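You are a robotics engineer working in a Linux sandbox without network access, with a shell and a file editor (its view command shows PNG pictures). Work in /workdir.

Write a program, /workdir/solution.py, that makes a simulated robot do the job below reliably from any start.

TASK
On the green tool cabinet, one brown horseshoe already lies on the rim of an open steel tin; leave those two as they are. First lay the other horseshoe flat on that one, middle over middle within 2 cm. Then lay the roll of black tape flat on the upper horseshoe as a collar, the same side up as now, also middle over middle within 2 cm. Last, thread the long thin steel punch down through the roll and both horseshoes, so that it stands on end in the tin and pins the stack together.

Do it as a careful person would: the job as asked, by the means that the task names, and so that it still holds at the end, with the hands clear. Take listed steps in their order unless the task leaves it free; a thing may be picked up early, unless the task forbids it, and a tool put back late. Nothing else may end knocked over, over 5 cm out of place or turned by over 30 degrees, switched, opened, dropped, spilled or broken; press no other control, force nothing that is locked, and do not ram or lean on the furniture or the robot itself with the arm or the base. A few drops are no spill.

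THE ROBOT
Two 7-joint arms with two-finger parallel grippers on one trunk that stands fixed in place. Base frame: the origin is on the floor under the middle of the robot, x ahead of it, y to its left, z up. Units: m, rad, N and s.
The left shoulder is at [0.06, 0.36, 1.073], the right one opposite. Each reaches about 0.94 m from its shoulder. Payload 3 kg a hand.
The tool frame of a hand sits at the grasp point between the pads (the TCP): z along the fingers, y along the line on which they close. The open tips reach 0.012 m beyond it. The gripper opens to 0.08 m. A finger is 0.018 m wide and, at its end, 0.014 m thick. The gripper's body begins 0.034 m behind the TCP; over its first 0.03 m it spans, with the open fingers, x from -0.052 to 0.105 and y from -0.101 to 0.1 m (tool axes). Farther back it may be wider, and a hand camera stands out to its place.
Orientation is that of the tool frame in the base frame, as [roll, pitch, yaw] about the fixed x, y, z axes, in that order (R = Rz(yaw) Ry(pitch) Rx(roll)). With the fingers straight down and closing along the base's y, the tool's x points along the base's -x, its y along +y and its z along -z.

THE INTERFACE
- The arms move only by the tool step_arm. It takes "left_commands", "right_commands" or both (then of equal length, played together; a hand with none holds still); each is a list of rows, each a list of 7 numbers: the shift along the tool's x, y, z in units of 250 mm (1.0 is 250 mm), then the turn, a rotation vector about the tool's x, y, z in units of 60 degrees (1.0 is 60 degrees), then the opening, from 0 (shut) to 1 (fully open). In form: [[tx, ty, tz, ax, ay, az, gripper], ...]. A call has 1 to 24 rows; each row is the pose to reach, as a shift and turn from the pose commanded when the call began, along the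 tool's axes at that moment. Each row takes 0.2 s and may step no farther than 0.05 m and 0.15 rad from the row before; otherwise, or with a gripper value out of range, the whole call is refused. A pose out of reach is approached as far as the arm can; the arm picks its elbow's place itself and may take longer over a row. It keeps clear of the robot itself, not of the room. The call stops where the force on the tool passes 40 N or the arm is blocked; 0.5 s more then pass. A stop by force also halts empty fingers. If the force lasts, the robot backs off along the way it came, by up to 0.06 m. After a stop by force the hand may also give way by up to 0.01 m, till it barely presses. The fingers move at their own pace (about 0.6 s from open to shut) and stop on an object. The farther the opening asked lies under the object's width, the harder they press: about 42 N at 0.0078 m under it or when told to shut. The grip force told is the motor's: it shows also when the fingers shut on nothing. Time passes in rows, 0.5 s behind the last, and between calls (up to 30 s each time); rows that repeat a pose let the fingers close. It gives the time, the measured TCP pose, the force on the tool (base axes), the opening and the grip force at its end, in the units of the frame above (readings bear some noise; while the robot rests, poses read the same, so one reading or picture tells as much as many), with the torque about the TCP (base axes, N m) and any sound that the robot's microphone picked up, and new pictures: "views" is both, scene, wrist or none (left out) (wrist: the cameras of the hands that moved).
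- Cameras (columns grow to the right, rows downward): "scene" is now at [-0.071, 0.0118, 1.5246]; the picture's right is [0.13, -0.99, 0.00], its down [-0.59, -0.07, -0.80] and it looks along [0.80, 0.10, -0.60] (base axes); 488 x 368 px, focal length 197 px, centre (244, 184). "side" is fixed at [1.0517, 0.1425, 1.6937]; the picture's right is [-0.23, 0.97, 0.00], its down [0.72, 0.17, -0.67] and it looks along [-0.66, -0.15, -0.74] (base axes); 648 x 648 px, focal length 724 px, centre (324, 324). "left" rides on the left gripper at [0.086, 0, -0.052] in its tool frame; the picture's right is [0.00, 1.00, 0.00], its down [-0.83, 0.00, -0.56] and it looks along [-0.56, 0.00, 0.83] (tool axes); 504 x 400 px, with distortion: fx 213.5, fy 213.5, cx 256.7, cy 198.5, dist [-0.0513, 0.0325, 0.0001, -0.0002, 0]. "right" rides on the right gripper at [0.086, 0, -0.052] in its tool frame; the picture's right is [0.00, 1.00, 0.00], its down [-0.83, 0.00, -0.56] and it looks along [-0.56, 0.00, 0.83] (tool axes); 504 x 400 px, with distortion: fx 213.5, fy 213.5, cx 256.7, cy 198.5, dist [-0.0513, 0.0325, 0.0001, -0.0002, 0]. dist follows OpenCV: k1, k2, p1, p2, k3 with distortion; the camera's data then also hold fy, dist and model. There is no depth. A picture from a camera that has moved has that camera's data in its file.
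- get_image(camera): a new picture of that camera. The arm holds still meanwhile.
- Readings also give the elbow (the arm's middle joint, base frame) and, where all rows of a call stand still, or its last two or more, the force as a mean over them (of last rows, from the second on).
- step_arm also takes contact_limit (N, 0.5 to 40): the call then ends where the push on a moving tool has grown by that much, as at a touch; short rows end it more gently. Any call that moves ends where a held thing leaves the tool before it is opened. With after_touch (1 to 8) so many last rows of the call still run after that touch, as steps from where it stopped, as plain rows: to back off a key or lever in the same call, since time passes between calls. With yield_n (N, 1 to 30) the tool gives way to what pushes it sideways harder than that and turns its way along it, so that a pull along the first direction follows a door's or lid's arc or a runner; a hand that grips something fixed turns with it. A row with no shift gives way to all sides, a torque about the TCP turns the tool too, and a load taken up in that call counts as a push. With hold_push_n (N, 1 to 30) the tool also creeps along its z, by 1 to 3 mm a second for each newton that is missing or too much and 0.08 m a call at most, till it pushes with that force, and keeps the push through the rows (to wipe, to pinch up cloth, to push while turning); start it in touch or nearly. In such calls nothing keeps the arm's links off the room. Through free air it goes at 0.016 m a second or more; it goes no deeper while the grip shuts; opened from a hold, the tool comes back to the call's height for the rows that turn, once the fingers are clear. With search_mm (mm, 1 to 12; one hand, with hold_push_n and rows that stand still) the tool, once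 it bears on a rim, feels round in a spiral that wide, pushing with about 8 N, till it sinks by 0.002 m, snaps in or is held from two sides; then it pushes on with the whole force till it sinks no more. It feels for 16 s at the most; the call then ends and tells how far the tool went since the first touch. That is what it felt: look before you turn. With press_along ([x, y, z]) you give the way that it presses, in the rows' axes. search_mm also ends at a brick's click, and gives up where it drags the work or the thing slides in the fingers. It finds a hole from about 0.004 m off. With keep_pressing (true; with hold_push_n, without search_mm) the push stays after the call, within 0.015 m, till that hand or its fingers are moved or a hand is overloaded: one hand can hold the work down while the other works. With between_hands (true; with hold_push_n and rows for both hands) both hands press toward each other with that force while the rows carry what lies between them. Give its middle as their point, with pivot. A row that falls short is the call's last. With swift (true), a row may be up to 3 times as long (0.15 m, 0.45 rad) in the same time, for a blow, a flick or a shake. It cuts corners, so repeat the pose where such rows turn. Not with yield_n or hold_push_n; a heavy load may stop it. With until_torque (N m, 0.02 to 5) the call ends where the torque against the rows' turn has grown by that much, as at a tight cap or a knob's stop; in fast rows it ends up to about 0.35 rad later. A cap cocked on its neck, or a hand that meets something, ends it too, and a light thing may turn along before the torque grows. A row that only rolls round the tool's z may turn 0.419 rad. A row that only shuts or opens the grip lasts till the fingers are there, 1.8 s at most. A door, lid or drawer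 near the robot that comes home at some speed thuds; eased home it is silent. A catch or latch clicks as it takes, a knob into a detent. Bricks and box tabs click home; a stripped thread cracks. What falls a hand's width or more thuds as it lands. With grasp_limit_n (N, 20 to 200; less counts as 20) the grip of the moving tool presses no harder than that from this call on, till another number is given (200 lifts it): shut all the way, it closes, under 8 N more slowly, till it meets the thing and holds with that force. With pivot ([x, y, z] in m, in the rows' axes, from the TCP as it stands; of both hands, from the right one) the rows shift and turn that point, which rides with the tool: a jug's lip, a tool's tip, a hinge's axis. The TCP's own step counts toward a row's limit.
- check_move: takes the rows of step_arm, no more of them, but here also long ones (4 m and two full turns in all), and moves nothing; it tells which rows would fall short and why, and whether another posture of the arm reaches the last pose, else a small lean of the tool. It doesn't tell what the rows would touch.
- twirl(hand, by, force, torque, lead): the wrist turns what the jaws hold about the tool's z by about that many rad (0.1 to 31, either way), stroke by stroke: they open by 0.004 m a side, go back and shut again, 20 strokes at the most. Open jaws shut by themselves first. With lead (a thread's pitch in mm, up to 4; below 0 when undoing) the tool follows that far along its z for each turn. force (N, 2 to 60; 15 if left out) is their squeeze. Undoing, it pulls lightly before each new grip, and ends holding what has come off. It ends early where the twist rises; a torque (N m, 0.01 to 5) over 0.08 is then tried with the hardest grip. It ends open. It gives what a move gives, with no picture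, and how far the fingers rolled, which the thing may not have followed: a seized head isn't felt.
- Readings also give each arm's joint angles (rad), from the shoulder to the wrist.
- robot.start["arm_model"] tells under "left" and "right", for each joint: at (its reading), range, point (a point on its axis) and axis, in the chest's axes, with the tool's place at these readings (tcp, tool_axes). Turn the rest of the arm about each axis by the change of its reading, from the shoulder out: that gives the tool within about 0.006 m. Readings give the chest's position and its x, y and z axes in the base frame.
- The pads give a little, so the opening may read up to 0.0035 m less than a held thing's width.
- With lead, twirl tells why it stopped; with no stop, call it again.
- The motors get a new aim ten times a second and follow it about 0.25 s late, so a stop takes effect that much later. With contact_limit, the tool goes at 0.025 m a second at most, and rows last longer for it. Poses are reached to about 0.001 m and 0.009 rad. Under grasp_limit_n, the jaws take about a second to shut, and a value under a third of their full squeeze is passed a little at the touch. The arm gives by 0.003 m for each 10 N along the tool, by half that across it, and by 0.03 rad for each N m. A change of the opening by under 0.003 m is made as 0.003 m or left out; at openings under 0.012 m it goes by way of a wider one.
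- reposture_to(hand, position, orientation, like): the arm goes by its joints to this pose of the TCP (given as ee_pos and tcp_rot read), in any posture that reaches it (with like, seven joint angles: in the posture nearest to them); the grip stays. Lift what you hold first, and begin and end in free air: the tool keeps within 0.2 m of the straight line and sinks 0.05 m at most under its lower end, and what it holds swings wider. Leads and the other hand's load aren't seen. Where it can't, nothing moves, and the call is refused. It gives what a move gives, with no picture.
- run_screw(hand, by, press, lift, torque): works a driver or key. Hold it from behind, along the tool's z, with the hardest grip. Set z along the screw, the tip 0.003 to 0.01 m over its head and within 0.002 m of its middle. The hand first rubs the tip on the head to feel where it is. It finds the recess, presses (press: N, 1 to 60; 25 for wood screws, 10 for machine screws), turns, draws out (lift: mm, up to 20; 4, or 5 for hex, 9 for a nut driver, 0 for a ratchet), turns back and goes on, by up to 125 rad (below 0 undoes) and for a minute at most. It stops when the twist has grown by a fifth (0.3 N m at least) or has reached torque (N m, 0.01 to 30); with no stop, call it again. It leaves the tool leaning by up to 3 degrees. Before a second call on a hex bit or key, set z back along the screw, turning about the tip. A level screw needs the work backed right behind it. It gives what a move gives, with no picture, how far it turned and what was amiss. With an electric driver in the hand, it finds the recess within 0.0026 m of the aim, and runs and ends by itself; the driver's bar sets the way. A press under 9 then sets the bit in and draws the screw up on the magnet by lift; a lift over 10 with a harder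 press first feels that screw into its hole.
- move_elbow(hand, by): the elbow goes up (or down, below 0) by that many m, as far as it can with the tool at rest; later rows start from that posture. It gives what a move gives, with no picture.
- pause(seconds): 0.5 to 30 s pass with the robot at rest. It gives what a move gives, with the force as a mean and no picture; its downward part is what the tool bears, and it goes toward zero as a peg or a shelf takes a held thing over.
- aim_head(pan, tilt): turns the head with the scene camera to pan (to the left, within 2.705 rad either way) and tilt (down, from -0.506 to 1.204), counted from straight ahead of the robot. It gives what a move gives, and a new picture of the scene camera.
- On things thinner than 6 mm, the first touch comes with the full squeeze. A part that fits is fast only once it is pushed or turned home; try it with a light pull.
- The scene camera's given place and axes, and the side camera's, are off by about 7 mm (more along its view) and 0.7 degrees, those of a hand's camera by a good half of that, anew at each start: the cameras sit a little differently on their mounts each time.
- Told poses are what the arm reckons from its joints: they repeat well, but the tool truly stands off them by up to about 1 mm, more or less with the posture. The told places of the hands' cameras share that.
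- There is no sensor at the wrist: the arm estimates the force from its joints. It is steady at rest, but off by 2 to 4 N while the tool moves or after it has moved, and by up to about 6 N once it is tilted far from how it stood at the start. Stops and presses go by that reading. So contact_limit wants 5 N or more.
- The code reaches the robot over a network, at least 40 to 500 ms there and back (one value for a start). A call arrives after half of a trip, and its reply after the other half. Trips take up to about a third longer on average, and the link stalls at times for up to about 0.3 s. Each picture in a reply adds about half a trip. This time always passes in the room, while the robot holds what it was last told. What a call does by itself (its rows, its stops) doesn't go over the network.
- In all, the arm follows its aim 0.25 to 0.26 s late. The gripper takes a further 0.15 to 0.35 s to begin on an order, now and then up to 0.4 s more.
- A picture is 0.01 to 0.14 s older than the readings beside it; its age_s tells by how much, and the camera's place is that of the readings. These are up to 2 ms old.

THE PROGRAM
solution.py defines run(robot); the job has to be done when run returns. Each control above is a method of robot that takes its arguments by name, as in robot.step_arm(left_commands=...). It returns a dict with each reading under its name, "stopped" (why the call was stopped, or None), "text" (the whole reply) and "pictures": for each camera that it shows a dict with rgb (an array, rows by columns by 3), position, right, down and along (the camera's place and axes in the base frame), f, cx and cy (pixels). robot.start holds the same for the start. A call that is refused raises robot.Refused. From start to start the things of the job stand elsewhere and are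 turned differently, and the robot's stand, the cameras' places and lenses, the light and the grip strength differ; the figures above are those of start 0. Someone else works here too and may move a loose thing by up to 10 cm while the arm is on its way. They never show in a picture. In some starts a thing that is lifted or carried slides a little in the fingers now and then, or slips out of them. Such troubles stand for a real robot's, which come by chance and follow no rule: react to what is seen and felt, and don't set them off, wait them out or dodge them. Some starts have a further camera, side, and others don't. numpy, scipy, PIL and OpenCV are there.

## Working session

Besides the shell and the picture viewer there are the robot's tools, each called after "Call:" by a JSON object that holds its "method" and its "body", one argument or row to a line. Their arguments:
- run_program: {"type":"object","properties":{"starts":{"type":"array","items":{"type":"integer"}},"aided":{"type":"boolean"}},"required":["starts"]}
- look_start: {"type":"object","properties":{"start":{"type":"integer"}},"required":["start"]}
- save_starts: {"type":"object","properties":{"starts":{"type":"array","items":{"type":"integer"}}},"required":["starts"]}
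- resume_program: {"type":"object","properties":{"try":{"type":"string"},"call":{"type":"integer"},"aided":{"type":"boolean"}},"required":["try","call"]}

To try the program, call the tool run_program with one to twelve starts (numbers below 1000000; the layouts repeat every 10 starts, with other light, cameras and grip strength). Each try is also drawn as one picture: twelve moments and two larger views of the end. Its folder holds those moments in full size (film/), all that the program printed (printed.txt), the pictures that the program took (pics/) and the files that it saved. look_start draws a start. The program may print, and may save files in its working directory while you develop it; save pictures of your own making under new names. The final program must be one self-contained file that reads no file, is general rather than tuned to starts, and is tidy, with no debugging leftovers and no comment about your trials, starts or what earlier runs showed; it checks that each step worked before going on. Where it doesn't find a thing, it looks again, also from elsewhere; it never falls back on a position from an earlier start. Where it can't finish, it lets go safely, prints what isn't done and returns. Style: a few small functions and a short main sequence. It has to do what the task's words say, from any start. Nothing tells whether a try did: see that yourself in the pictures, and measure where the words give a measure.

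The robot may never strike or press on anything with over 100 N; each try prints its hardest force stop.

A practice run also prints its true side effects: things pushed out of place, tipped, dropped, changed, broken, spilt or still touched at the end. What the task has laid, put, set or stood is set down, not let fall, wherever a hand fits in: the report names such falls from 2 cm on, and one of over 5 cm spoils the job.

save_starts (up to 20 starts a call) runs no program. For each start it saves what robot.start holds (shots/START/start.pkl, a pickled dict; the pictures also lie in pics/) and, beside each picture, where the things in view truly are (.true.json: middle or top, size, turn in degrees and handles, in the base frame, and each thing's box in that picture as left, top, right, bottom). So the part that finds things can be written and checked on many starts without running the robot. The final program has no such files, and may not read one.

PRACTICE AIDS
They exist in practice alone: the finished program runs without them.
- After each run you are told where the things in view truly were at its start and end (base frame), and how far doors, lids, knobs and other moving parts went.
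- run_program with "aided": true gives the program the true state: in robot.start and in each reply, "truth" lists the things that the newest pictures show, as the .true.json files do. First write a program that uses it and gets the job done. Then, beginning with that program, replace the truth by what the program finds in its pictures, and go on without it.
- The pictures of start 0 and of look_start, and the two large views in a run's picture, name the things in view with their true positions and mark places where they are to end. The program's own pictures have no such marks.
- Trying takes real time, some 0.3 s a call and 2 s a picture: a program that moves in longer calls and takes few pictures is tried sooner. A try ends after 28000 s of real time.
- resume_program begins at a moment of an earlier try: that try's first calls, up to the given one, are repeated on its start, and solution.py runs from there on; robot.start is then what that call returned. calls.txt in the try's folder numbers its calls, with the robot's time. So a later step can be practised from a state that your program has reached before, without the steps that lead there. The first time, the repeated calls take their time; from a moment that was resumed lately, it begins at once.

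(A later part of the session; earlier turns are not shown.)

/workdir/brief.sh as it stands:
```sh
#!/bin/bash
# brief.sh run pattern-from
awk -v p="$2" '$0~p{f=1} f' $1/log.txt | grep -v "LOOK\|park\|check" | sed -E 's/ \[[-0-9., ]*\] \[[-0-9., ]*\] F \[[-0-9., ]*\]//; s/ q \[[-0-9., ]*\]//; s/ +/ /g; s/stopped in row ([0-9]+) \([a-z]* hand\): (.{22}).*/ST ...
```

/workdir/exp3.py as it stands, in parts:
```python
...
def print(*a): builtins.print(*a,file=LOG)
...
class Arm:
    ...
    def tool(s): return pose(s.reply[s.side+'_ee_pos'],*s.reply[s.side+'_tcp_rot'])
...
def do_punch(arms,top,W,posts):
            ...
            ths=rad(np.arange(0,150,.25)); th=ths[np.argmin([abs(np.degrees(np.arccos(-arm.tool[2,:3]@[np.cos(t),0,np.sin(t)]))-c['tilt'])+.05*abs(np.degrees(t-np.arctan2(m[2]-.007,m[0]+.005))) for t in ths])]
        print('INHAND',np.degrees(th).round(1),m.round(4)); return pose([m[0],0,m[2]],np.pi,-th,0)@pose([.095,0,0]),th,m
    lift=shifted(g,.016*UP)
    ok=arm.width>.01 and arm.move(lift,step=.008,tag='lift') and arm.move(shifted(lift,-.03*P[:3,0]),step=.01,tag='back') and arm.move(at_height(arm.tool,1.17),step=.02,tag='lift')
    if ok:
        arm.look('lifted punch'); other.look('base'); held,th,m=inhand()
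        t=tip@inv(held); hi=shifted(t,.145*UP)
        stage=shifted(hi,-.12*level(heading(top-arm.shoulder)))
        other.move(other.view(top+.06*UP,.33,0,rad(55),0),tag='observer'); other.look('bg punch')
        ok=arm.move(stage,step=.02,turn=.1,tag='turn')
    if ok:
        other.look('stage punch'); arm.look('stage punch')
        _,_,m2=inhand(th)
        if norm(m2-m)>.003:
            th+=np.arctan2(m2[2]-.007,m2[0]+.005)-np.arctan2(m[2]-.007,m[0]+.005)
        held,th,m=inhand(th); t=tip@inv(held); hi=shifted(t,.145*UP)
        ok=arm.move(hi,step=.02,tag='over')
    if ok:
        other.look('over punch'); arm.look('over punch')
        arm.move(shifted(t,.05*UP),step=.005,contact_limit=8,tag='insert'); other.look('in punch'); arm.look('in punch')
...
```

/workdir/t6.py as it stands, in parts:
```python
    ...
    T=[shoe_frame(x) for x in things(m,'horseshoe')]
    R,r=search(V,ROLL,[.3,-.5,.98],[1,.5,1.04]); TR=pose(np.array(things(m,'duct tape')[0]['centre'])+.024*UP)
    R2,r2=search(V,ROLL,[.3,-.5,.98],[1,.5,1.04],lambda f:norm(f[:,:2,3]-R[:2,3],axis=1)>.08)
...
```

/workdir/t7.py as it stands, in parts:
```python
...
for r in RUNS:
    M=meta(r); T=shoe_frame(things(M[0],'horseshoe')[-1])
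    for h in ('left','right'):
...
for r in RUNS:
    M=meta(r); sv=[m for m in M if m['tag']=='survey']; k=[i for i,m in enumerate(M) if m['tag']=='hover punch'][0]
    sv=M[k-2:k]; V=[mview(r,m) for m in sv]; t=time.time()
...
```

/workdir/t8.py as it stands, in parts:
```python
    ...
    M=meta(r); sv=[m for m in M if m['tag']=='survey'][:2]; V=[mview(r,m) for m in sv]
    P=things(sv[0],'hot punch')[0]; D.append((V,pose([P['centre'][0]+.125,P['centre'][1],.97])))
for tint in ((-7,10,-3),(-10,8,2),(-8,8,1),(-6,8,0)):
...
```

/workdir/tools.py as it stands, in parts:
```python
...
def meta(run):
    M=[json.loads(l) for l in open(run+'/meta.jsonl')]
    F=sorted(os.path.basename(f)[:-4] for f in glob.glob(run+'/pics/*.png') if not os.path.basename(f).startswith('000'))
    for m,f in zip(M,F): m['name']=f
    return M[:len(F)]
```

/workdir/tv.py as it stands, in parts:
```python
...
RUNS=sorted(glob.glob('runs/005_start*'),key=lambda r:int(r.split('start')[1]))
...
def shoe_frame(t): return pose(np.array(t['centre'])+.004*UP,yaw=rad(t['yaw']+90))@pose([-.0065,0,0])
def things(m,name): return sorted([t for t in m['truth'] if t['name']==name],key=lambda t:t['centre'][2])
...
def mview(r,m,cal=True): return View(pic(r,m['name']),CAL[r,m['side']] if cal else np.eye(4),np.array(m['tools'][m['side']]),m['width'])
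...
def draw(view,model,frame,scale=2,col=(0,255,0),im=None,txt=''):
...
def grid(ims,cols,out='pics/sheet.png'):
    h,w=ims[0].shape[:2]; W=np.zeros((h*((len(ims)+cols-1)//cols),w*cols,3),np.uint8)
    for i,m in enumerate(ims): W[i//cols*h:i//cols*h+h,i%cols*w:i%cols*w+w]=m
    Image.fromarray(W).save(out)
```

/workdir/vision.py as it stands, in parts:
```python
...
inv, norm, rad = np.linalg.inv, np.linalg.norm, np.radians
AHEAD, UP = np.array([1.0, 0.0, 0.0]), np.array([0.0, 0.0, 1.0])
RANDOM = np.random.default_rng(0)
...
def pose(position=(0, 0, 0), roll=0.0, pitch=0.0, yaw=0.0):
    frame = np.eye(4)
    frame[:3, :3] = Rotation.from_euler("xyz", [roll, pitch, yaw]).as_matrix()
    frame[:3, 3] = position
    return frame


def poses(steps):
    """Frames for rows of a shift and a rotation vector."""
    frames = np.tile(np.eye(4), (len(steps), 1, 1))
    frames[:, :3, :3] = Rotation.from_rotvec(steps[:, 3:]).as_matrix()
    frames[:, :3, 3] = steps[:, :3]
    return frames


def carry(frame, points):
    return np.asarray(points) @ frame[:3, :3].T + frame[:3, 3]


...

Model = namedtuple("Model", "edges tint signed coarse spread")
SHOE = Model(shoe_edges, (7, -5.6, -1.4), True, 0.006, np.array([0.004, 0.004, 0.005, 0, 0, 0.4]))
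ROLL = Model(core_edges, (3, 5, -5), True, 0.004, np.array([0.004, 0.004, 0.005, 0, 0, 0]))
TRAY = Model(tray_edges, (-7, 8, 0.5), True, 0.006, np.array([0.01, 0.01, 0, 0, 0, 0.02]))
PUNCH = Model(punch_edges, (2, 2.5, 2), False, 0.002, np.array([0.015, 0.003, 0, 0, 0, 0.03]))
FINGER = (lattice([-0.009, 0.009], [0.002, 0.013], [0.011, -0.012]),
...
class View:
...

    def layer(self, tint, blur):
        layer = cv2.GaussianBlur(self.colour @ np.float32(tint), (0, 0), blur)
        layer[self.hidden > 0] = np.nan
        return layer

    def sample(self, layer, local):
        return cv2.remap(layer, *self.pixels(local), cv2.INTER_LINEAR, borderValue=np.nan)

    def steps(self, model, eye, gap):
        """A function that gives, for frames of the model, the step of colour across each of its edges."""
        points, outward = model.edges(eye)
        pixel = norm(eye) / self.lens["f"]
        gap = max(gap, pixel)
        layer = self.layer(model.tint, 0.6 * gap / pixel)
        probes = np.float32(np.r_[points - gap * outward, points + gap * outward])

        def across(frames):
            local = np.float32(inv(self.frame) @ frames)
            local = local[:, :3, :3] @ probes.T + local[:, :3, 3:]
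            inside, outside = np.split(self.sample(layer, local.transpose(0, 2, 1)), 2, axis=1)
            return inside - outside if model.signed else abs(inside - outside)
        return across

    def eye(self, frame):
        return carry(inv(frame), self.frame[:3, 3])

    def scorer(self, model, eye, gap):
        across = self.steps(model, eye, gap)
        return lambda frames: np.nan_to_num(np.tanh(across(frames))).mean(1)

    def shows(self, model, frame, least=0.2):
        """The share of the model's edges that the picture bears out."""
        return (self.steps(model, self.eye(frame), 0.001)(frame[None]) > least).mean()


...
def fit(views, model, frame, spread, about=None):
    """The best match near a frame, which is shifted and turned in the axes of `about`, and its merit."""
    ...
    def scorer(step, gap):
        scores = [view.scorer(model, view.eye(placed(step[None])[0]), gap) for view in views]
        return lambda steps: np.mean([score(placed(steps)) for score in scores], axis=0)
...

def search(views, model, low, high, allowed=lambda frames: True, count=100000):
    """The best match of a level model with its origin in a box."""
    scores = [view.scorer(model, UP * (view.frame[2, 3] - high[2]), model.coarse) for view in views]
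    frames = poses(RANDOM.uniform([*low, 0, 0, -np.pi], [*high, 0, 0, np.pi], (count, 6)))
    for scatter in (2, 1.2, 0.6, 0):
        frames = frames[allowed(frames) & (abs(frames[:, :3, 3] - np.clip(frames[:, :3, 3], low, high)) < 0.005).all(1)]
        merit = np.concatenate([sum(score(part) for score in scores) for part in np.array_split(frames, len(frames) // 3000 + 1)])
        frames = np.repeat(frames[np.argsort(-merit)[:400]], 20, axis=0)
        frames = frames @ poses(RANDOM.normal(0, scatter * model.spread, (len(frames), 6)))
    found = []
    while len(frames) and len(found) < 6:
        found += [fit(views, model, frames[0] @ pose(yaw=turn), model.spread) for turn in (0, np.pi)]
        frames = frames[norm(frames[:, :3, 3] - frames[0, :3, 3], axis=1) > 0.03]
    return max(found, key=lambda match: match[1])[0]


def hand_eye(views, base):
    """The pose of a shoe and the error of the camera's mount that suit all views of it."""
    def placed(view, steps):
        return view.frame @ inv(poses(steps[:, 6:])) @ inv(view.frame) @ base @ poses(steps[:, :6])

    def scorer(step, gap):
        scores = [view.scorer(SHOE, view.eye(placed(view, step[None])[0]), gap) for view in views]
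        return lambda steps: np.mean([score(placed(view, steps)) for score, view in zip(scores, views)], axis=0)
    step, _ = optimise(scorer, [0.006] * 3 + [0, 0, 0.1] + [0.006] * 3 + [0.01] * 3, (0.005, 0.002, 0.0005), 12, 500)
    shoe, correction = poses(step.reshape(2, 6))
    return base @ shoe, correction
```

View /workdir/pics/sheet.png

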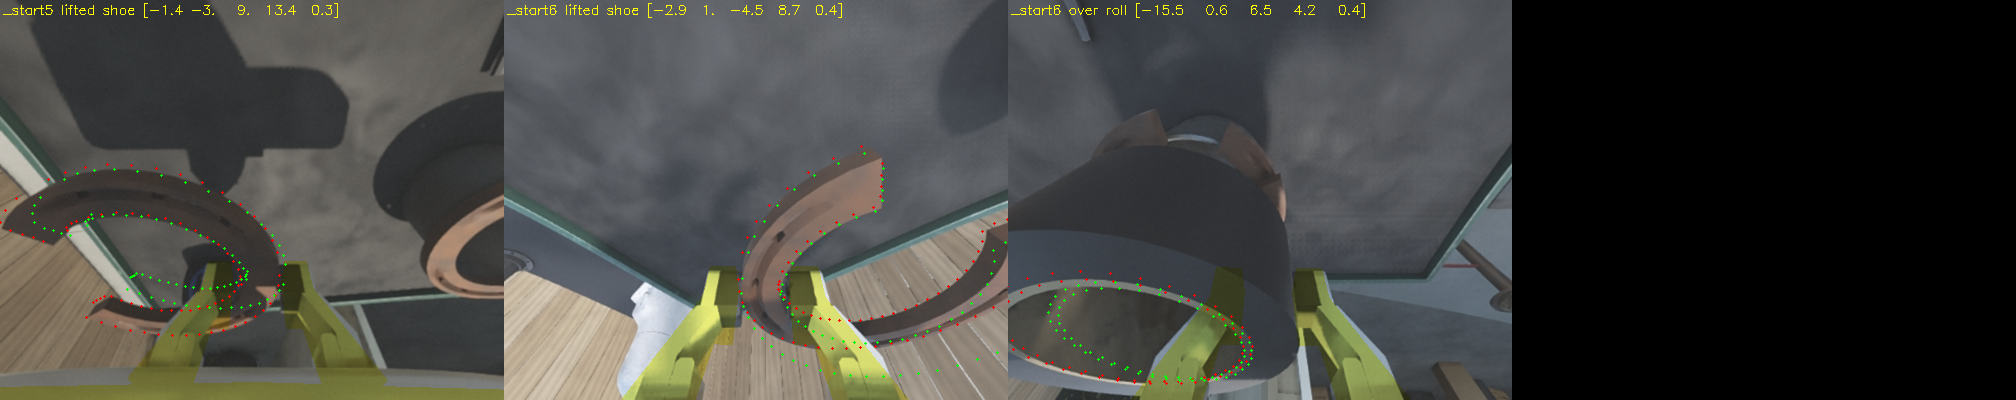

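```bash
cd /workdir && python - <<'EOF'
s=open('vision.py').read()
s=s.replace('''"edges tint signed coarse spread")''','''"edges tint shade coarse spread")''')
s=s.replace("(7, -5.6, -1.4), True,","(7, -5.6, -1.4), 0,").replace("(3, 5, -5), True,","(3, 5, -5), 0,").replace("(-7, 8, 0.5), True,","(-7, 8, 0.5), 0,").replace("(2, 2.5, 2), False,","(0, 0, 0), 2,")
s=s.replace('''    def layer(self, tint, blur):
        layer = cv2.GaussianBlur(self.colour @ np.float32(tint), (0, 0), blur)''','''    def layer(self, tints, blur):
        layer = cv2.GaussianBlur(self.colour @ np.float32(tints).T, (0, 0), blur)''')
s=s.replace("self.layer(model.tint, 0.6","self.layer([model.tint, [model.shade] * 3], 0.6")
s=s.replace("borderValue=np.nan)","borderValue=[np.nan] * 2)")
s=s.replace("return inside - outside if model.signed else abs(inside - outside)","return (inside - outside)[..., 0] + abs(inside - outside)[..., 1]")
a=s.index("def search("); b=s.index("def hand_eye")
s=s[:a]+'''def jitter(frames, spread, about=None):
    steps = poses(RANDOM.normal(0, spread, (len(frames), 6)))
    return frames @ steps if about is None else about @ steps @ inv(about) @ frames


def search(views, model, frames, spread, about=None, allowed=lambda frames: slice(None)):
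    """The best match of a model, starting from many guessed frames."""
    scores = [view.scorer(model, UP * norm(view.eye(frames[0])) if about is None else view.eye(frames[0]), model.coarse)
              for view in views]
    for scatter in (2, 1.2, 0.6, 0):
        frames = frames[allowed(frames)]
        merit = np.concatenate([sum(score(part) for score in scores) for part in np.array_split(frames, len(frames) // 3000 + 1)])
        frames = jitter(np.repeat(frames[np.argsort(-merit)[:300]], 15, axis=0), scatter * spread, about)
    found = []
    while len(frames) and len(found) < 5:
        found.append(fit(views, model, frames[0], spread, about))
        frames = frames[abs(frames - frames[0]).max((1, 2)) > 0.02]
    return max(found, key=lambda match: match[1])[0]


'''+s[b:]
open('vision.py','w').write(s)
EOF
cat > t9.py <<'EOF'
from tv import *
import sys
ims=[]
for kind,model in (('shoe',SHOE._replace(shade=.5,coarse=.003)),('shoe',SHOE._replace(shade=1,coarse=.003)),('shoe',SHOE._replace(shade=2,coarse=.003)),('roll',ROLL._replace(coarse=.002))):
  for tag in ('lifted','over'):
    E=[];bad=0;t0=time.time()
    for r in RUNS:
        M=meta(r); base=np.array(things(M[0],'horseshoe')[-1]['centre'])
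        for m in M:
            if m['tag']!=tag+' '+kind: continue
            if kind=='shoe':
                c=[t for t in things(m,'horseshoe') if norm(np.array(t['centre'])-base)>.005]
                if not c: continue
                t=c[0]; T=shoe_frame(t)
            else:
                t=things(m,'duct tape')[0]; T=pose(np.array(t['centre'])+.024*UP)
            v=mview(r,m); tool=np.array(m['tools'][m['side']])
            for k in range(2):
                sp=np.array([.004,.001,.004,.05,.15,.04]); f0=jitter(T[None],sp,tool)
                f=search([v],model,jitter(np.repeat(f0,20000,0),sp*1.3,tool),sp/4,tool)
                d=carry(inv(tool),f[:3,3])-carry(inv(tool),T[:3,3]); tilt=np.degrees(np.arccos(min(f[2,2],1)))
                E.append(np.r_[d*1000*[1,np.sign(carry(inv(tool),T[:3,3])[1]),1],tilt-abs(t['tilt']),v.shows(model,f)])
                if norm(d)>.005 and len(ims)<12: ims.append(draw(v,model,f,1,im=draw(v,model,T,1,(255,0,0)),txt=f'{r[-7:]} {m["tag"]} {model.shade} {E[-1].round(1)}'))
    E=np.array(E); print(kind,model.shade,tag,len(E),E.mean(0).round(2),E.std(0).round(2),abs(E).max(0)[:4].round(1),E[:,4].min().round(2),round((time.time()-t0)/len(E),2))
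if ims: grid(ims,4)
EOF
python t9.py
cat > t10.py <<'EOF'
from tv import *
ims=[]
G=pose([-.065,0,.0085],np.pi,-rad(35),0)
for r in RUNS:
    M=meta(r); out=[]
    for m in M:
        if m['side']!='left' or not m['tag'].endswith('punch') or m['width']>.02 or m['width']<.01 or m['tag'].split()[0] in('deep',): continue
        v=mview(r,m); tool=np.array(m['tools'][m['side']]); T=tool@inv(G)
        sp=np.array([.005,.001,.005,.01,.5,.01])
        res=[]
        for k in range(2):
            f=search([v],PUNCH._replace(coarse=.001),jitter(np.repeat(T[None],30000,0),sp,tool),np.array([.002,.0005,.002,.004,.03,.004]),tool)
            h=inv(tool)@f; res.append(np.r_[np.degrees(np.arctan2(h[2,0],h[0,0])),inv(h)[[0,2],3]*1000])
        t=things(m,'hot punch'); c=carry(inv(tool),t[0]['centre'])*1000 if t else np.zeros(3)
        print(r[-7:],m['tag'][:7].ljust(7),np.ravel(res).round(1),'centre err',(h[:3,3]*1000-c).round(1),round(v.shows(PUNCH,f),2))
        if len(ims)<12 and r[-2:] in('10','12','14'): ims.append(draw(v,PUNCH,f,2)[:,330:680])
grid(ims,6,'pics/sheet2.png')
EOF
python t10.py | grep -v "stage\|over" | head -32;  python t10.py | grep "start1[024] \(stage\|over\)"
```

```text
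shoe 0.5 lifted 20 [-0.91 -0.31 -0.05  0.56  0.75] [1.06 0.59 0.7  0.33 0.06] [2.3 1.3 1.9 1.3] 0.62 0.26
shoe 0.5 over 20 [-1.22 -0.14  0.1   0.4   0.73] [1.59 0.41 1.11 0.65 0.06] [5.  1.  2.2 2. ] 0.62 0.25
shoe 1 lifted 20 [-1.07 -0.43  0.03  0.5   0.79] [1.14 0.66 0.64 0.31 0.05] [2.9 2.3 1.1 0.9] 0.7 0.25
shoe 1 over 20 [-1.44 -0.26  0.03  0.33  0.73] [1.67 0.73 1.59 0.59 0.06] [5.3 2.5 3.2 1.6] 0.62 0.26
shoe 2 lifted 20 [-2.24 -0.23  1.12  1.37  0.79] [2.37 0.7  1.6  1.97 0.07] [7.9 1.6 5.7 7.6] 0.66 0.26
shoe 2 over 20 [-2.32 -0.27  0.54  0.48  0.76] [3.62 0.93 2.4  1.06 0.07] [12.6  2.1  6.9  3.6] 0.61 0.24
roll 0 lifted 20 [-1.94  0.92  0.17  0.64  0.65] [0.97 1.05 1.05 0.99 0.12] [4.5 3.1 2.1 3.8] 0.36 0.23
roll 0 over 20 [-1.3   0.72 -0.11  0.28  0.68] [0.84 0.96 0.97 0.38 0.09] [2.3 2.5 2.5 0.8] 0.51 0.23
_start1 gripped [ 40.5 -69.6  12.3  40.6 -69.7  12.1] centre err [-3.   0.9 10.5] 0.94
_start1 lifted  [ 42.2 -72.1   8.8  42.2 -72.1   8.7] centre err [-0.5  0.4 10.5] 0.84
_start1 in punc [ 42.4 -77.7  14.4  42.3 -77.7  14. ] centre err [-0.8  0.7 18. ] 0.79
_start5 gripped [ 40.5 -66.6  14.7  38.4 -62.5  19.5] centre err [-11.4   0.1   9.8] 0.84
_start5 lifted  [ 38.1 -67.7  11.5  36.9 -66.   13. ] centre err [-3.8  0.1  5. ] 0.84
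_start5 in punc [ 46.1 -77.5   6.2  40.1 -73.6  11.1] centre err [ 0.4 -0.  11.8] 0.81
_start6 gripped [ 38.5 -57.4  13.7  38.6 -57.5  13.6] centre err [-11.9   0.6   2.1] 0.86
_start6 lifted  [ 47.4 -83.1   7.   45.6 -80.5  11.1] centre err [ 0.   0.3 21.4] 0.78
_start6 in punc [ 39.5 -79.   13.2  39.9 -80.5  13.4] centre err [ 5.1  0.3 17.6] 0.75
_start7 gripped [ 37.2 -65.5  14.   35.3 -62.9  16.9] centre err [-7.1 -0.1  6.4] 0.85
_start7 lifted  [ 36.8 -64.9  15.1  37.  -65.1  14.8] centre err [-5.4  0.   7.6] 0.93
_start7 in punc [ 39.1 -63.    7.8  39.1 -63.1   7.6] centre err [-4.8 -0.4  0.2] 0.81
_start8 gripped [ 42.3 -69.7  11.2  43.1 -70.1  10.8] centre err [-3.9 -0.5 10.7] 0.86
_start8 lifted  [151.9 -66.4  -4.6  72.5 -74.1  13.7] centre err [-3.1 -0.3  4.8] 0.95
_start8 in punc [153.  -65.2   6.1  70.7 -69.5  17.7] centre err [-4.8 -0.7  0.2] 0.92
_start9 gripped [ 37.  -62.9  15.3  32.3 -58.7  17.5] centre err [-8.4 -0.5  2.3] 0.88
_start9 lifted  [ 43.9 -79.2   8.4  41.9 -71.2   8.4] centre err [-0.7 -0.9 10. ] 0.84
_start9 in punc [ 33.8 -54.   14.7  33.3 -53.5  15.4] centre err [-12.8  -0.6  -1.9] 0.86
start10 gripped [ 40.6 -68.1  12.6  42.  -70.4  10.4] centre err [-2.7  0.1 11.4] 0.93
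start10 lifted  [ 40.8 -68.3  14.7  40.8 -68.4  14.6] centre err [-5.4 -0.  11.6] 0.82
start10 in punc [ 31.7 -49.3  22.2  31.6 -49.3  22.2] centre err [-18.2  -1.    0.3] 0.69
start12 gripped [ 37.6 -61.5  19.2  38.7 -63.2  17.4] centre err [-9.4 -0.3  9. ] 0.86
start12 lifted  [ 42.6 -69.2  11.   42.4 -68.9  11.5] centre err [-3.8  0.2 10.8] 0.92
start12 in punc [128.5 -66.4   8.5  49.4 -61.9  18.9] centre err [-20.1   0.1  14. ] 0.76
start13 gripped [ 40.8 -69.5  12.6  41.3 -70.5  12.3] centre err [-3.7 -0.3 11.5] 0.8
start13 lifted  [ 43.  -72.8   8.4  43.  -72.8   8.5] centre err [-0.1 -0.8 11.3] 0.92
start13 in punc [ 41.  -64.1   7.5  40.9 -64.1   7.7] centre err [-4.4  0.   3.4] 0.82
start14 gripped [ 39.7 -68.9  16.8  40.3 -69.5  15.7] centre err [-5.2  0.5 12.6] 0.81
start14 lifted  [ 44.2 -75.2   8.1  44.3 -75.3   8. ] centre err [ 0.3  0.2 14.1] 0.88
start14 in punc [ 38.4 -54.7  23.9  43.4 -50.9  22.2] centre err [-27.3   1.    5.4] 0.8
start10 stage p [ 25.6 -43.1  21.2  24.9 -42.2  21.3] centre err [-19.3  -1.6  -6.4] 0.73
start10 over pu [ 30.2 -48.4  20.8  29.9 -48.   21.2] centre err [-17.   -0.6  -1.8] 0.7
start12 stage p [ 31.9 -52.8  18.7  31.5 -52.1  19. ] centre err [-12.2  -0.3  -1. ] 0.91
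start12 over pu [ 34.4 -57.3  16.7  32.4 -53.5  18.2] centre err [-11.1   0.2  -0.9] 0.9
start14 stage p [ 30.2 -50.7  20.7  30.1 -50.8  20.3] centre err [-15.1   1.4  -1.5] 0.74
start14 over pu [ 31.5 -53.6  18.3  33.1 -52.6  21.6] centre err [-16.2   1.2   2.2] 0.77
```

View /workdir/pics/sheet2.png

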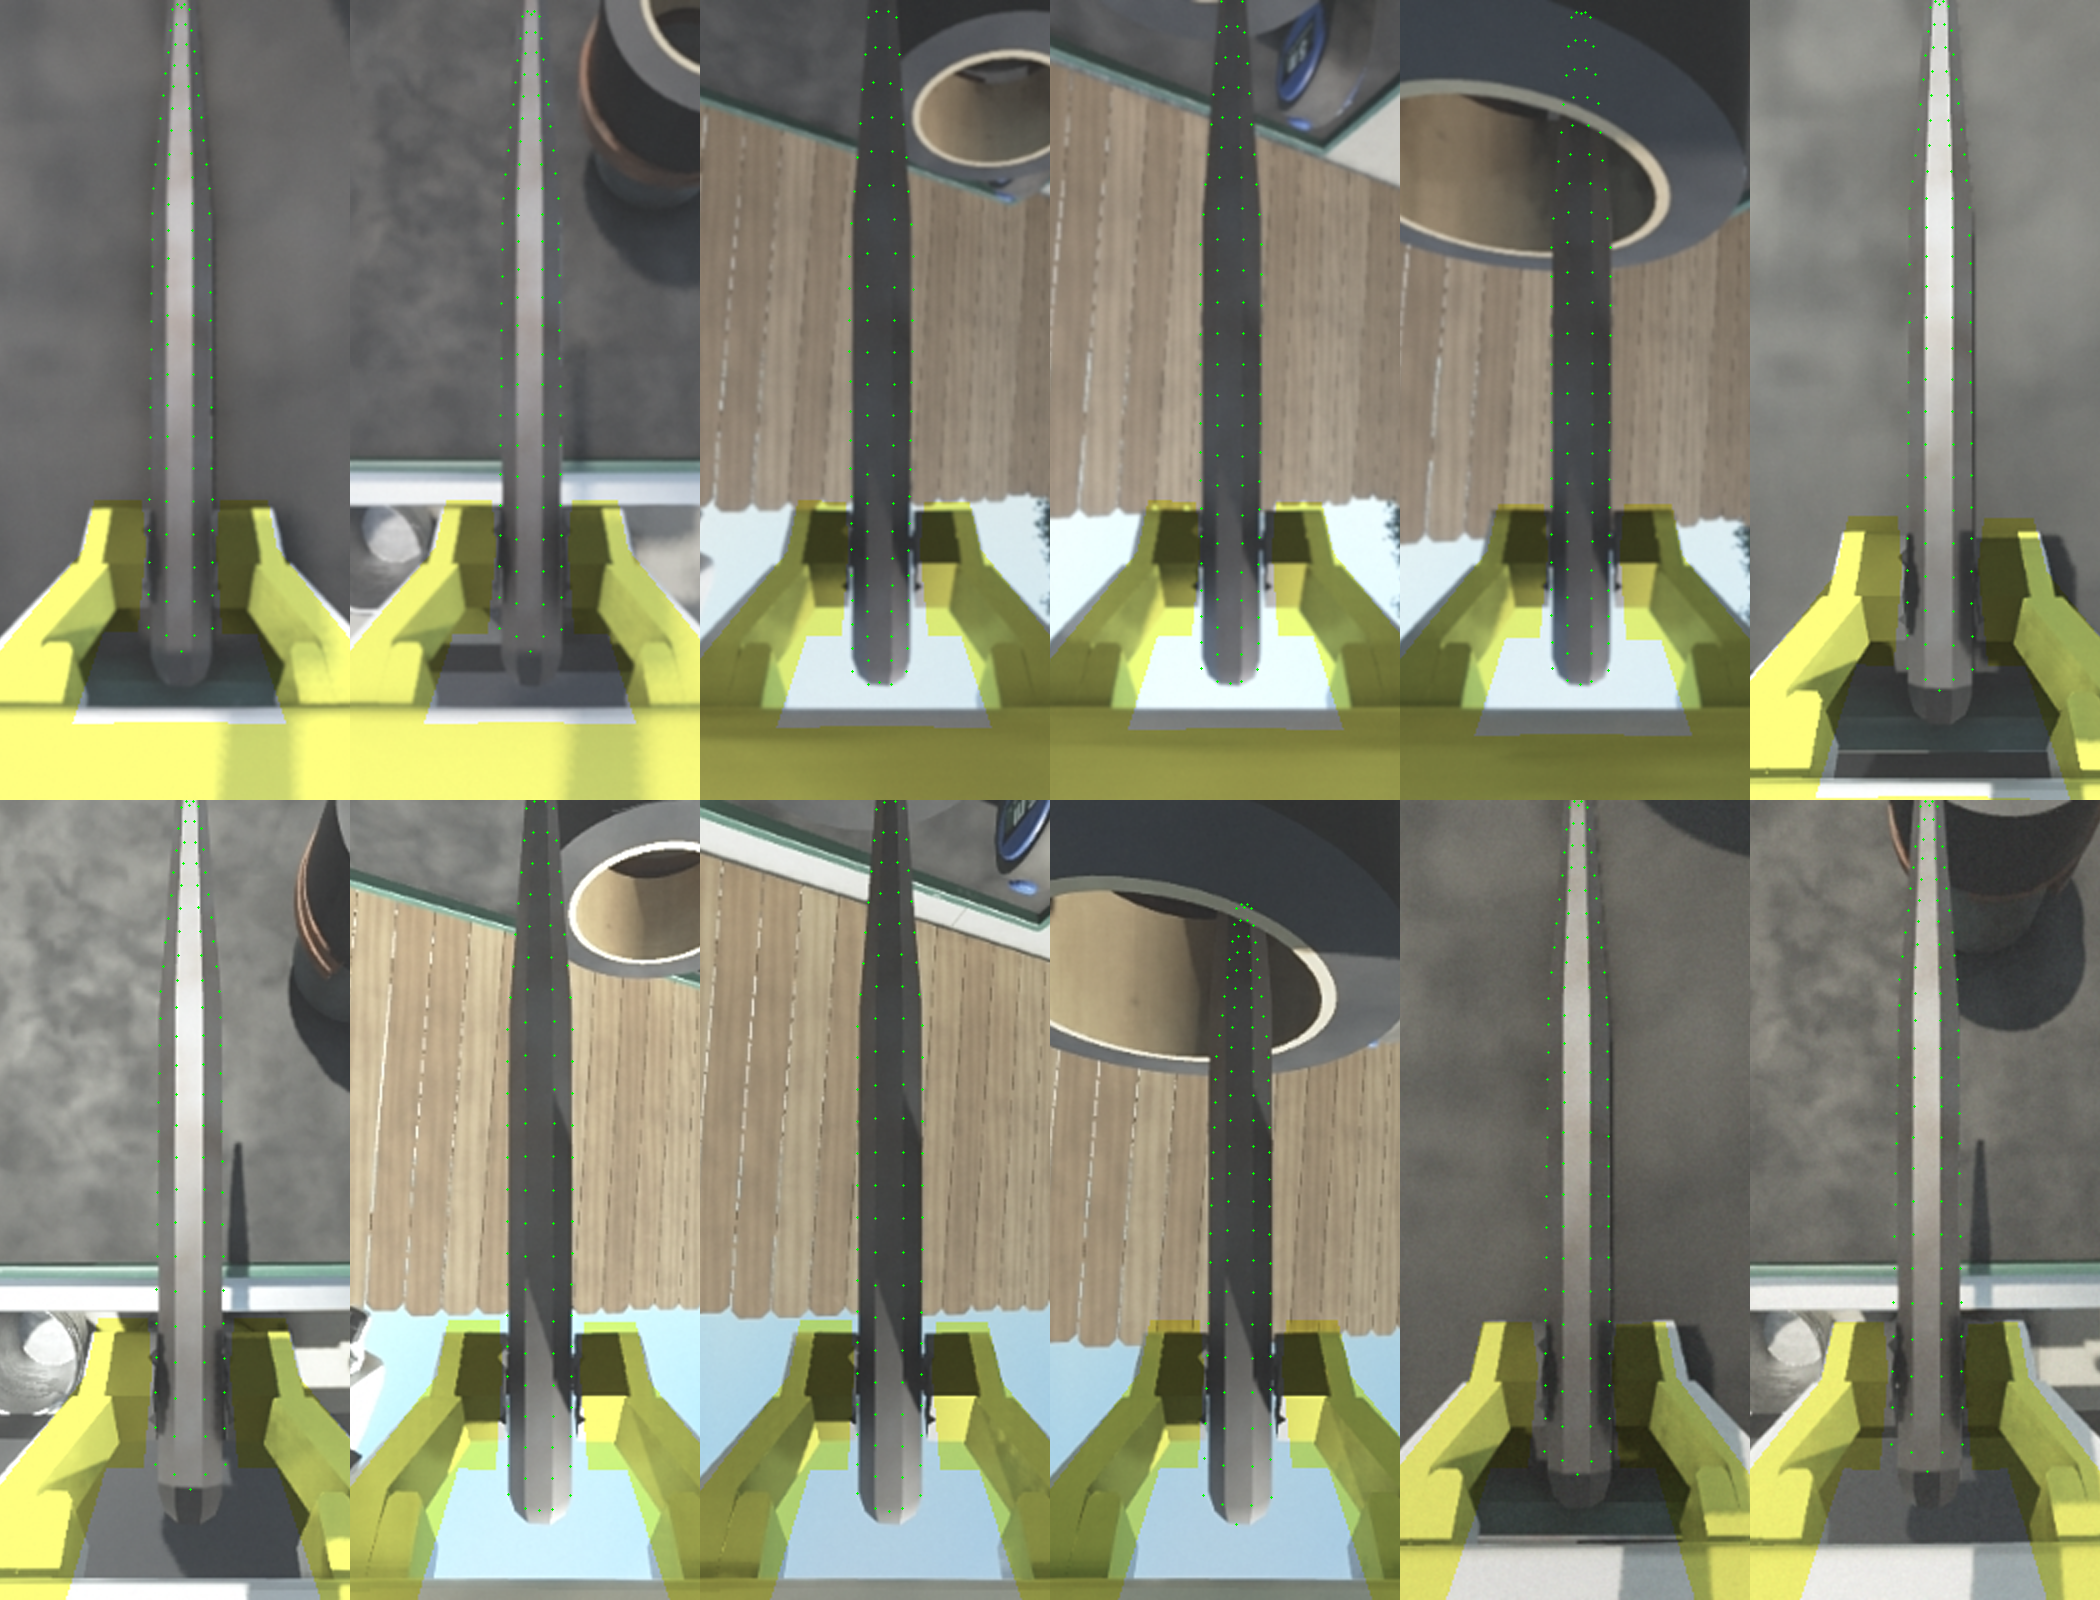

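```bash
cd /workdir && ./brief.sh runs/005_start8 "PLAN shoe" | cut -c1-170 | head -60; echo; ./brief.sh runs/005_start9 "PLAN shoe" | cut -c1-170 | head -50
```

```text
PLAN shoe right 1.31 room 0.036 strain 0 0.10894312576290939
r hover 38.7 w 0.08 
r low 40.3 w 0.0439 
r down 42.0 w 0.0439 
r down 43.2 w 0.0439 
r grip 44.6 w 0.022 
r lift 46.9 w 0.022  >horseshoe0 [0.645, -0.128, 1.057] 160.0 0 inhand [-0.0003 0.0457 0.0101]
r carry 49.2 w 0.022  >horseshoe0 [0.678, 0.017, 1.056] 138.0 0 inhand [-0.0004 0.0459 0.0102]
r lower 51.0 w 0.022  >horseshoe0 [0.678, 0.019, 1.037] 138.0 0 inhand [-0.0005 0.0463 0.0097]
r touch 53.3 w 0.022 STOP8 the force on the tool  >horseshoe0 [0.678, 0.018, 1.032] 138.0 0 inhand [-0.0003 0.0455 0.0098]
r grip 54.7 w 0.04 
r up 55.8 w 0.04 
PLAN roll left 1.23 room 0.056 strain 0 0.008658604425535338
l hover 64.2 w 0.08 
l low 65.5 w 0.0439 
l down 67.9 w 0.0439 
l down 69.1 w 0.0439 
l grip 70.5 w 0.0175  >duct tape [0.695, 0.217, 0.984] 15.0 0 inhand [-0.0018 0.0464 0.0078]
l lift 72.5 w 0.0175  >duct tape [0.696, 0.218, 1.084] 15.0 0 inhand [-0.0014 0.0469 0.0079]
l carry 75.3 w 0.0175  >duct tape [0.68, 0.022, 1.086] 14.0 0 inhand [-0.0019 0.0468 0.0083]
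l lower 77.2 w 0.0175  >duct tape [0.681, 0.023, 1.066] 14.0 0 inhand [-0.001 0.0468 0.0072]
l touch 79.9 w 0.0175 STOP10 the force on the tool  >duct tape [0.68, 0.023, 1.06] 14.0 0 inhand [-0.0016 0.0463 0.0082]
l grip 81.2 w 0.0395 
l up 82.4 w 0.0395 
PLAN punch room 0.01599672354259219
l hover 95.6 w 0.0395 
l low 97.3 w 0.0395 
l down 99.4 w 0.0395 
l down 100.4 w 0.0395 
l grip 102.2 w 0.0156 
l lift 103.2 w 0.0156  >hot punch [0.505, 0.03, 0.979] -97.0 87 inhand [0.0457 0.0001 0.0471]
l back 104.6 w 0.0156  >hot punch [0.475, 0.03, 0.975] -104.0 83 inhand [0.0427 0.0002 0.0516]
l lift 107.0 w 0.0157  >hot punch [0.461, 0.03, 1.12] -140.0 52 inhand [0.0131 0.0004 0.0706]
INHAND 73.0 [0.0131 0.0004 0.0706]
r observer 109.3 w 0.08 
l turn 112.1 w 0.0156  >hot punch [0.483, 0.06, 1.131] -123.0 41 inhand [0.011 0.0005 0.0713]
INHAND 73.0 [0.011 0.0005 0.0713]
INHAND 73.0 [0.011 0.0005 0.0713]
l over 114.0 w 0.0156 
l insert 116.5 w 0.0156 
l insert 119.0 w 0.0156 
l touch 138.1 w 0.0156  >hot punch [0.484, 0.058, 1.13] -122.0 40 inhand [0.0113 0.0007 0.0711]
l ease 141.8 w 0.0606   ['heard: thud, thud'] >hot punch [0.455, 0.079, 0.973] 129.0 84 inhand 
l away 142.6 w 0.0606 

PLAN shoe left 1.6 room 0.037 strain 0 0.022417393182788972
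l hover 45.4 w 0.0801 
l low 47.1 w 0.044 
l down 49.1 w 0.044 
l down 50.2 w 0.044 
l grip 52.2 w 0.0213  >horseshoe0 [0.54, -0.154, 0.964] -44.0 0 inhand [-0.0024 -0.0458 0.0105]
l lift 54.5 w 0.021  >horseshoe0 [0.542, -0.153, 1.054] -42.0 1 inhand [-0.003 -0.0452 0.0116]
l carry 58.6 w 0.021  >horseshoe0 [0.671, 0.083, 1.053] -56.0 1 inhand [-0.0033 -0.045 0.0119]
l lower 60.8 w 0.021  >horseshoe0 [0.67, 0.083, 1.036] -56.0 1 inhand [-0.0034 -0.0455 0.0116]
l touch 63.2 w 0.021 STOP8 the force on the tool  >horseshoe0 [0.67, 0.083, 1.032] -56.0 0 inhand [-0.0034 -0.0456 0.0111]
l grip 64.8 w 0.04 
l up 66.0 w 0.04 
PLAN roll left 1.43 room 0.015 strain 0 0
l hover 75.2 w 0.04 
l low 76.8 w 0.044  >duct tape [0.725, 0.315, 0.984] 123.0 0 inhand  >duct tape [0.718, 0.307, 0.984] 124.0 0 inhand 
MOVED low
l 78.3 w 0.044 
PLAN roll left 1.33 room 0.023 strain 0 0
l hover 90.4 w 0.044 
l low 92.0 w 0.044 
l down 94.7 w 0.044 
l down 96.0 w 0.044 
l grip 97.7 w 0.0174 
l lift 99.6 w 0.0 STOP5 the held thing left th >duct tape [0.72, 0.317, 0.984] 135.0 0 inhand [0.0056 0.0386 0.0787]
l grip 101.1 w 0.04 
l up 102.6 w 0.04 
PLAN roll left 1.33 room 0.018 strain 0 0
l hover 116.5 w 0.04 
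l low 118.0 w 0.044 
l down 120.8 w 0.044 
l down 121.8 w 0.044 
l grip 123.5 w 0.0174  >duct tape [0.719, 0.319, 0.984] 135.0 0 inhand [0.0005 0.0465 0.0084]
l lift 125.9 w 0.0174  >duct tape [0.72, 0.319, 1.085] 135.0 0 inhand [0.0004 0.0458 0.0082]
l carry 129.5 w 0.0174  >duct tape [0.663, 0.082, 1.084] 105.0 0 inhand [0.0007 0.0462 0.0077]
l lower 131.7 w 0.0174  >duct tape [0.661, 0.081, 1.065] 105.0 0 inhand [0.0005 0.0465 0.0085]
l touch 134.9 w 0.0174 STOP11 the force on the tool  >duct tape [0.662, 0.081, 1.06] 105.0 0 inhand [0.0009 0.0461 0.0083]
l grip 136.4 w 0.0395 
l up 137.8 w 0.0395 
PLAN punch room 0.01599672354259219
l hover 154.0 w 0.0395 
l low 156.0 w 0.0395 
l down 158.3 w 0.0395 
l down 159.8 w 0.0395 
l grip 161.5 w 0.0157 
l lift 163.0 w 0.0157  >hot punch [0.505, 0.081, 0.985] -90.0 90 inhand [ 0.0486 -0.0007 0.0435]
l back 164.5 w 0.0157  >hot punch [0.475, 0.081, 0.984] -91.0 89 inhand [ 0.0484 -0.0004 0.0434]
l lift 167.0 w 0.0157  >hot punch [0.474, 0.081, 1.162] -90.0 90 inhand [ 0.0481 -0.0001 0.0438]
INHAND 35.0 [ 0.0481 -0.0001 0.0438]
r observer 170.0 w 0.0801 
l turn 173.6 w 0.0157  >hot punch [0.495, 0.122, 1.162] -97.0 71 inhand [ 0.0489 -0.0004 0.0443]
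```

```bash
cd /workdir && cat > t11.py <<'EOF'
from tv import *
ims=[]
G=pose([-.065,0,.0085],np.pi,-rad(35),0)
for r in RUNS:
    M=meta(r); out=[]
    for m in M:
        if m['side']!='right' or m['tag'] not in('stage punch','over punch','bg punch'): continue
        if r[-2:] not in('10','12','14') and m['tag']!='stage punch': continue
        v=mview(r,m); tool=np.array(m['tools']['left']); T=tool@inv(G)
        sp=np.array([.002,.001,.002,.003,.3,.003])
        res=[]
        for k in range(2):
            f=search([v],PUNCH,jitter(np.repeat(T[None],5000,0),sp,tool),np.array([.001,.0005,.001,.002,.02,.002]),tool)
            h=inv(tool)@f; res.append(np.r_[np.degrees(np.arctan2(h[2,0],h[0,0])),inv(h)[[0,2],3]*1000])
        t=things(m,'hot punch'); c=carry(inv(tool),t[0]['centre'])*1000 if t else np.zeros(3)
        print(r[-7:],m['tag'][:7].ljust(7),np.ravel(res).round(1),'centre err',(h[:3,3]*1000-c).round(1),round(v.shows(PUNCH,f),2))
        ims.append(draw(v,PUNCH,f,2,im=draw(v,None,f,2))[150:650,350:850])
grid(ims,4,'pics/sheet2.png')
EOF
python t11.py
```

```text
_start1 stage p [ 36.9 -72.4   5.7  36.3 -70.5   7.1] centre err [ 4.1 -2.2  3. ] 0.65
_start5 stage p [ 35.8 -68.   10.6  36.2 -70.8  11.8] centre err [ 1.4 -4.2  7.3] 0.79
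_start6 stage p [ 36.3 -72.1   9.3  36.2 -72.1   9.5] centre err [ 4.5 -2.8  5.9] 0.88
_start7 stage p [-24.7 -60.2   1.8 -26.7 -58.6   7.7] centre err [  7.2  -1.3 -64.8] 0.46
_start8 stage p [ 35.8 -74.7   1.7  36.4 -73.4   0.3] centre err [ 47.9  -1.  -27.4] 0.41
_start9 stage p [ 80.6 -67.5  19.5  81.5 -61.8  17.8] centre err [-57.5   0.7  19.4] 0.42
start10 bg punc [ 34.8 -68.3  11.8  34.5 -66.9  10.7] centre err [ 1.5 -2.   2.5] 0.8
start10 stage p [ 34.3 -69.    7.1  34.2 -68.5   7.9] centre err [3.6 0.5 1.4] 0.72
start10 over pu [ 36.6 -67.1   3.7  36.7 -65.3   3.7] centre err [ 2.1  0.6 -2.2] 0.73
start12 bg punc [ 36.8 -67.8   8.9  36.8 -67.8   8.9] centre err [ 2.  -3.5  3.6] 0.87
start12 stage p [ 34.5 -71.    9.1  33.9 -70.   10.8] centre err [5.4 2.8 3.6] 0.74
start12 over pu [ 35.4 -65.6   9.   35.4 -65.7   9.1] centre err [2.  1.1 0.3] 0.84
start13 stage p [ 78.3 -63.7  18.7  78.2 -65.9  18.8] centre err [-52.7  -2.   24. ] 0.46
start14 bg punc [ 36.4 -67.    8.7  36.8 -67.1   8.3] centre err [ 0.7 -2.4  2.7] 0.8
start14 stage p [ 34.4 -67.7  10.7  34.5 -68.   10. ] centre err [1.4 1.1 2.3] 0.69
start14 over pu [ 37.4 -67.    3.9  37.5 -67.3   3.7] centre err [ 1.9  0.8 -1.3] 0.71
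```

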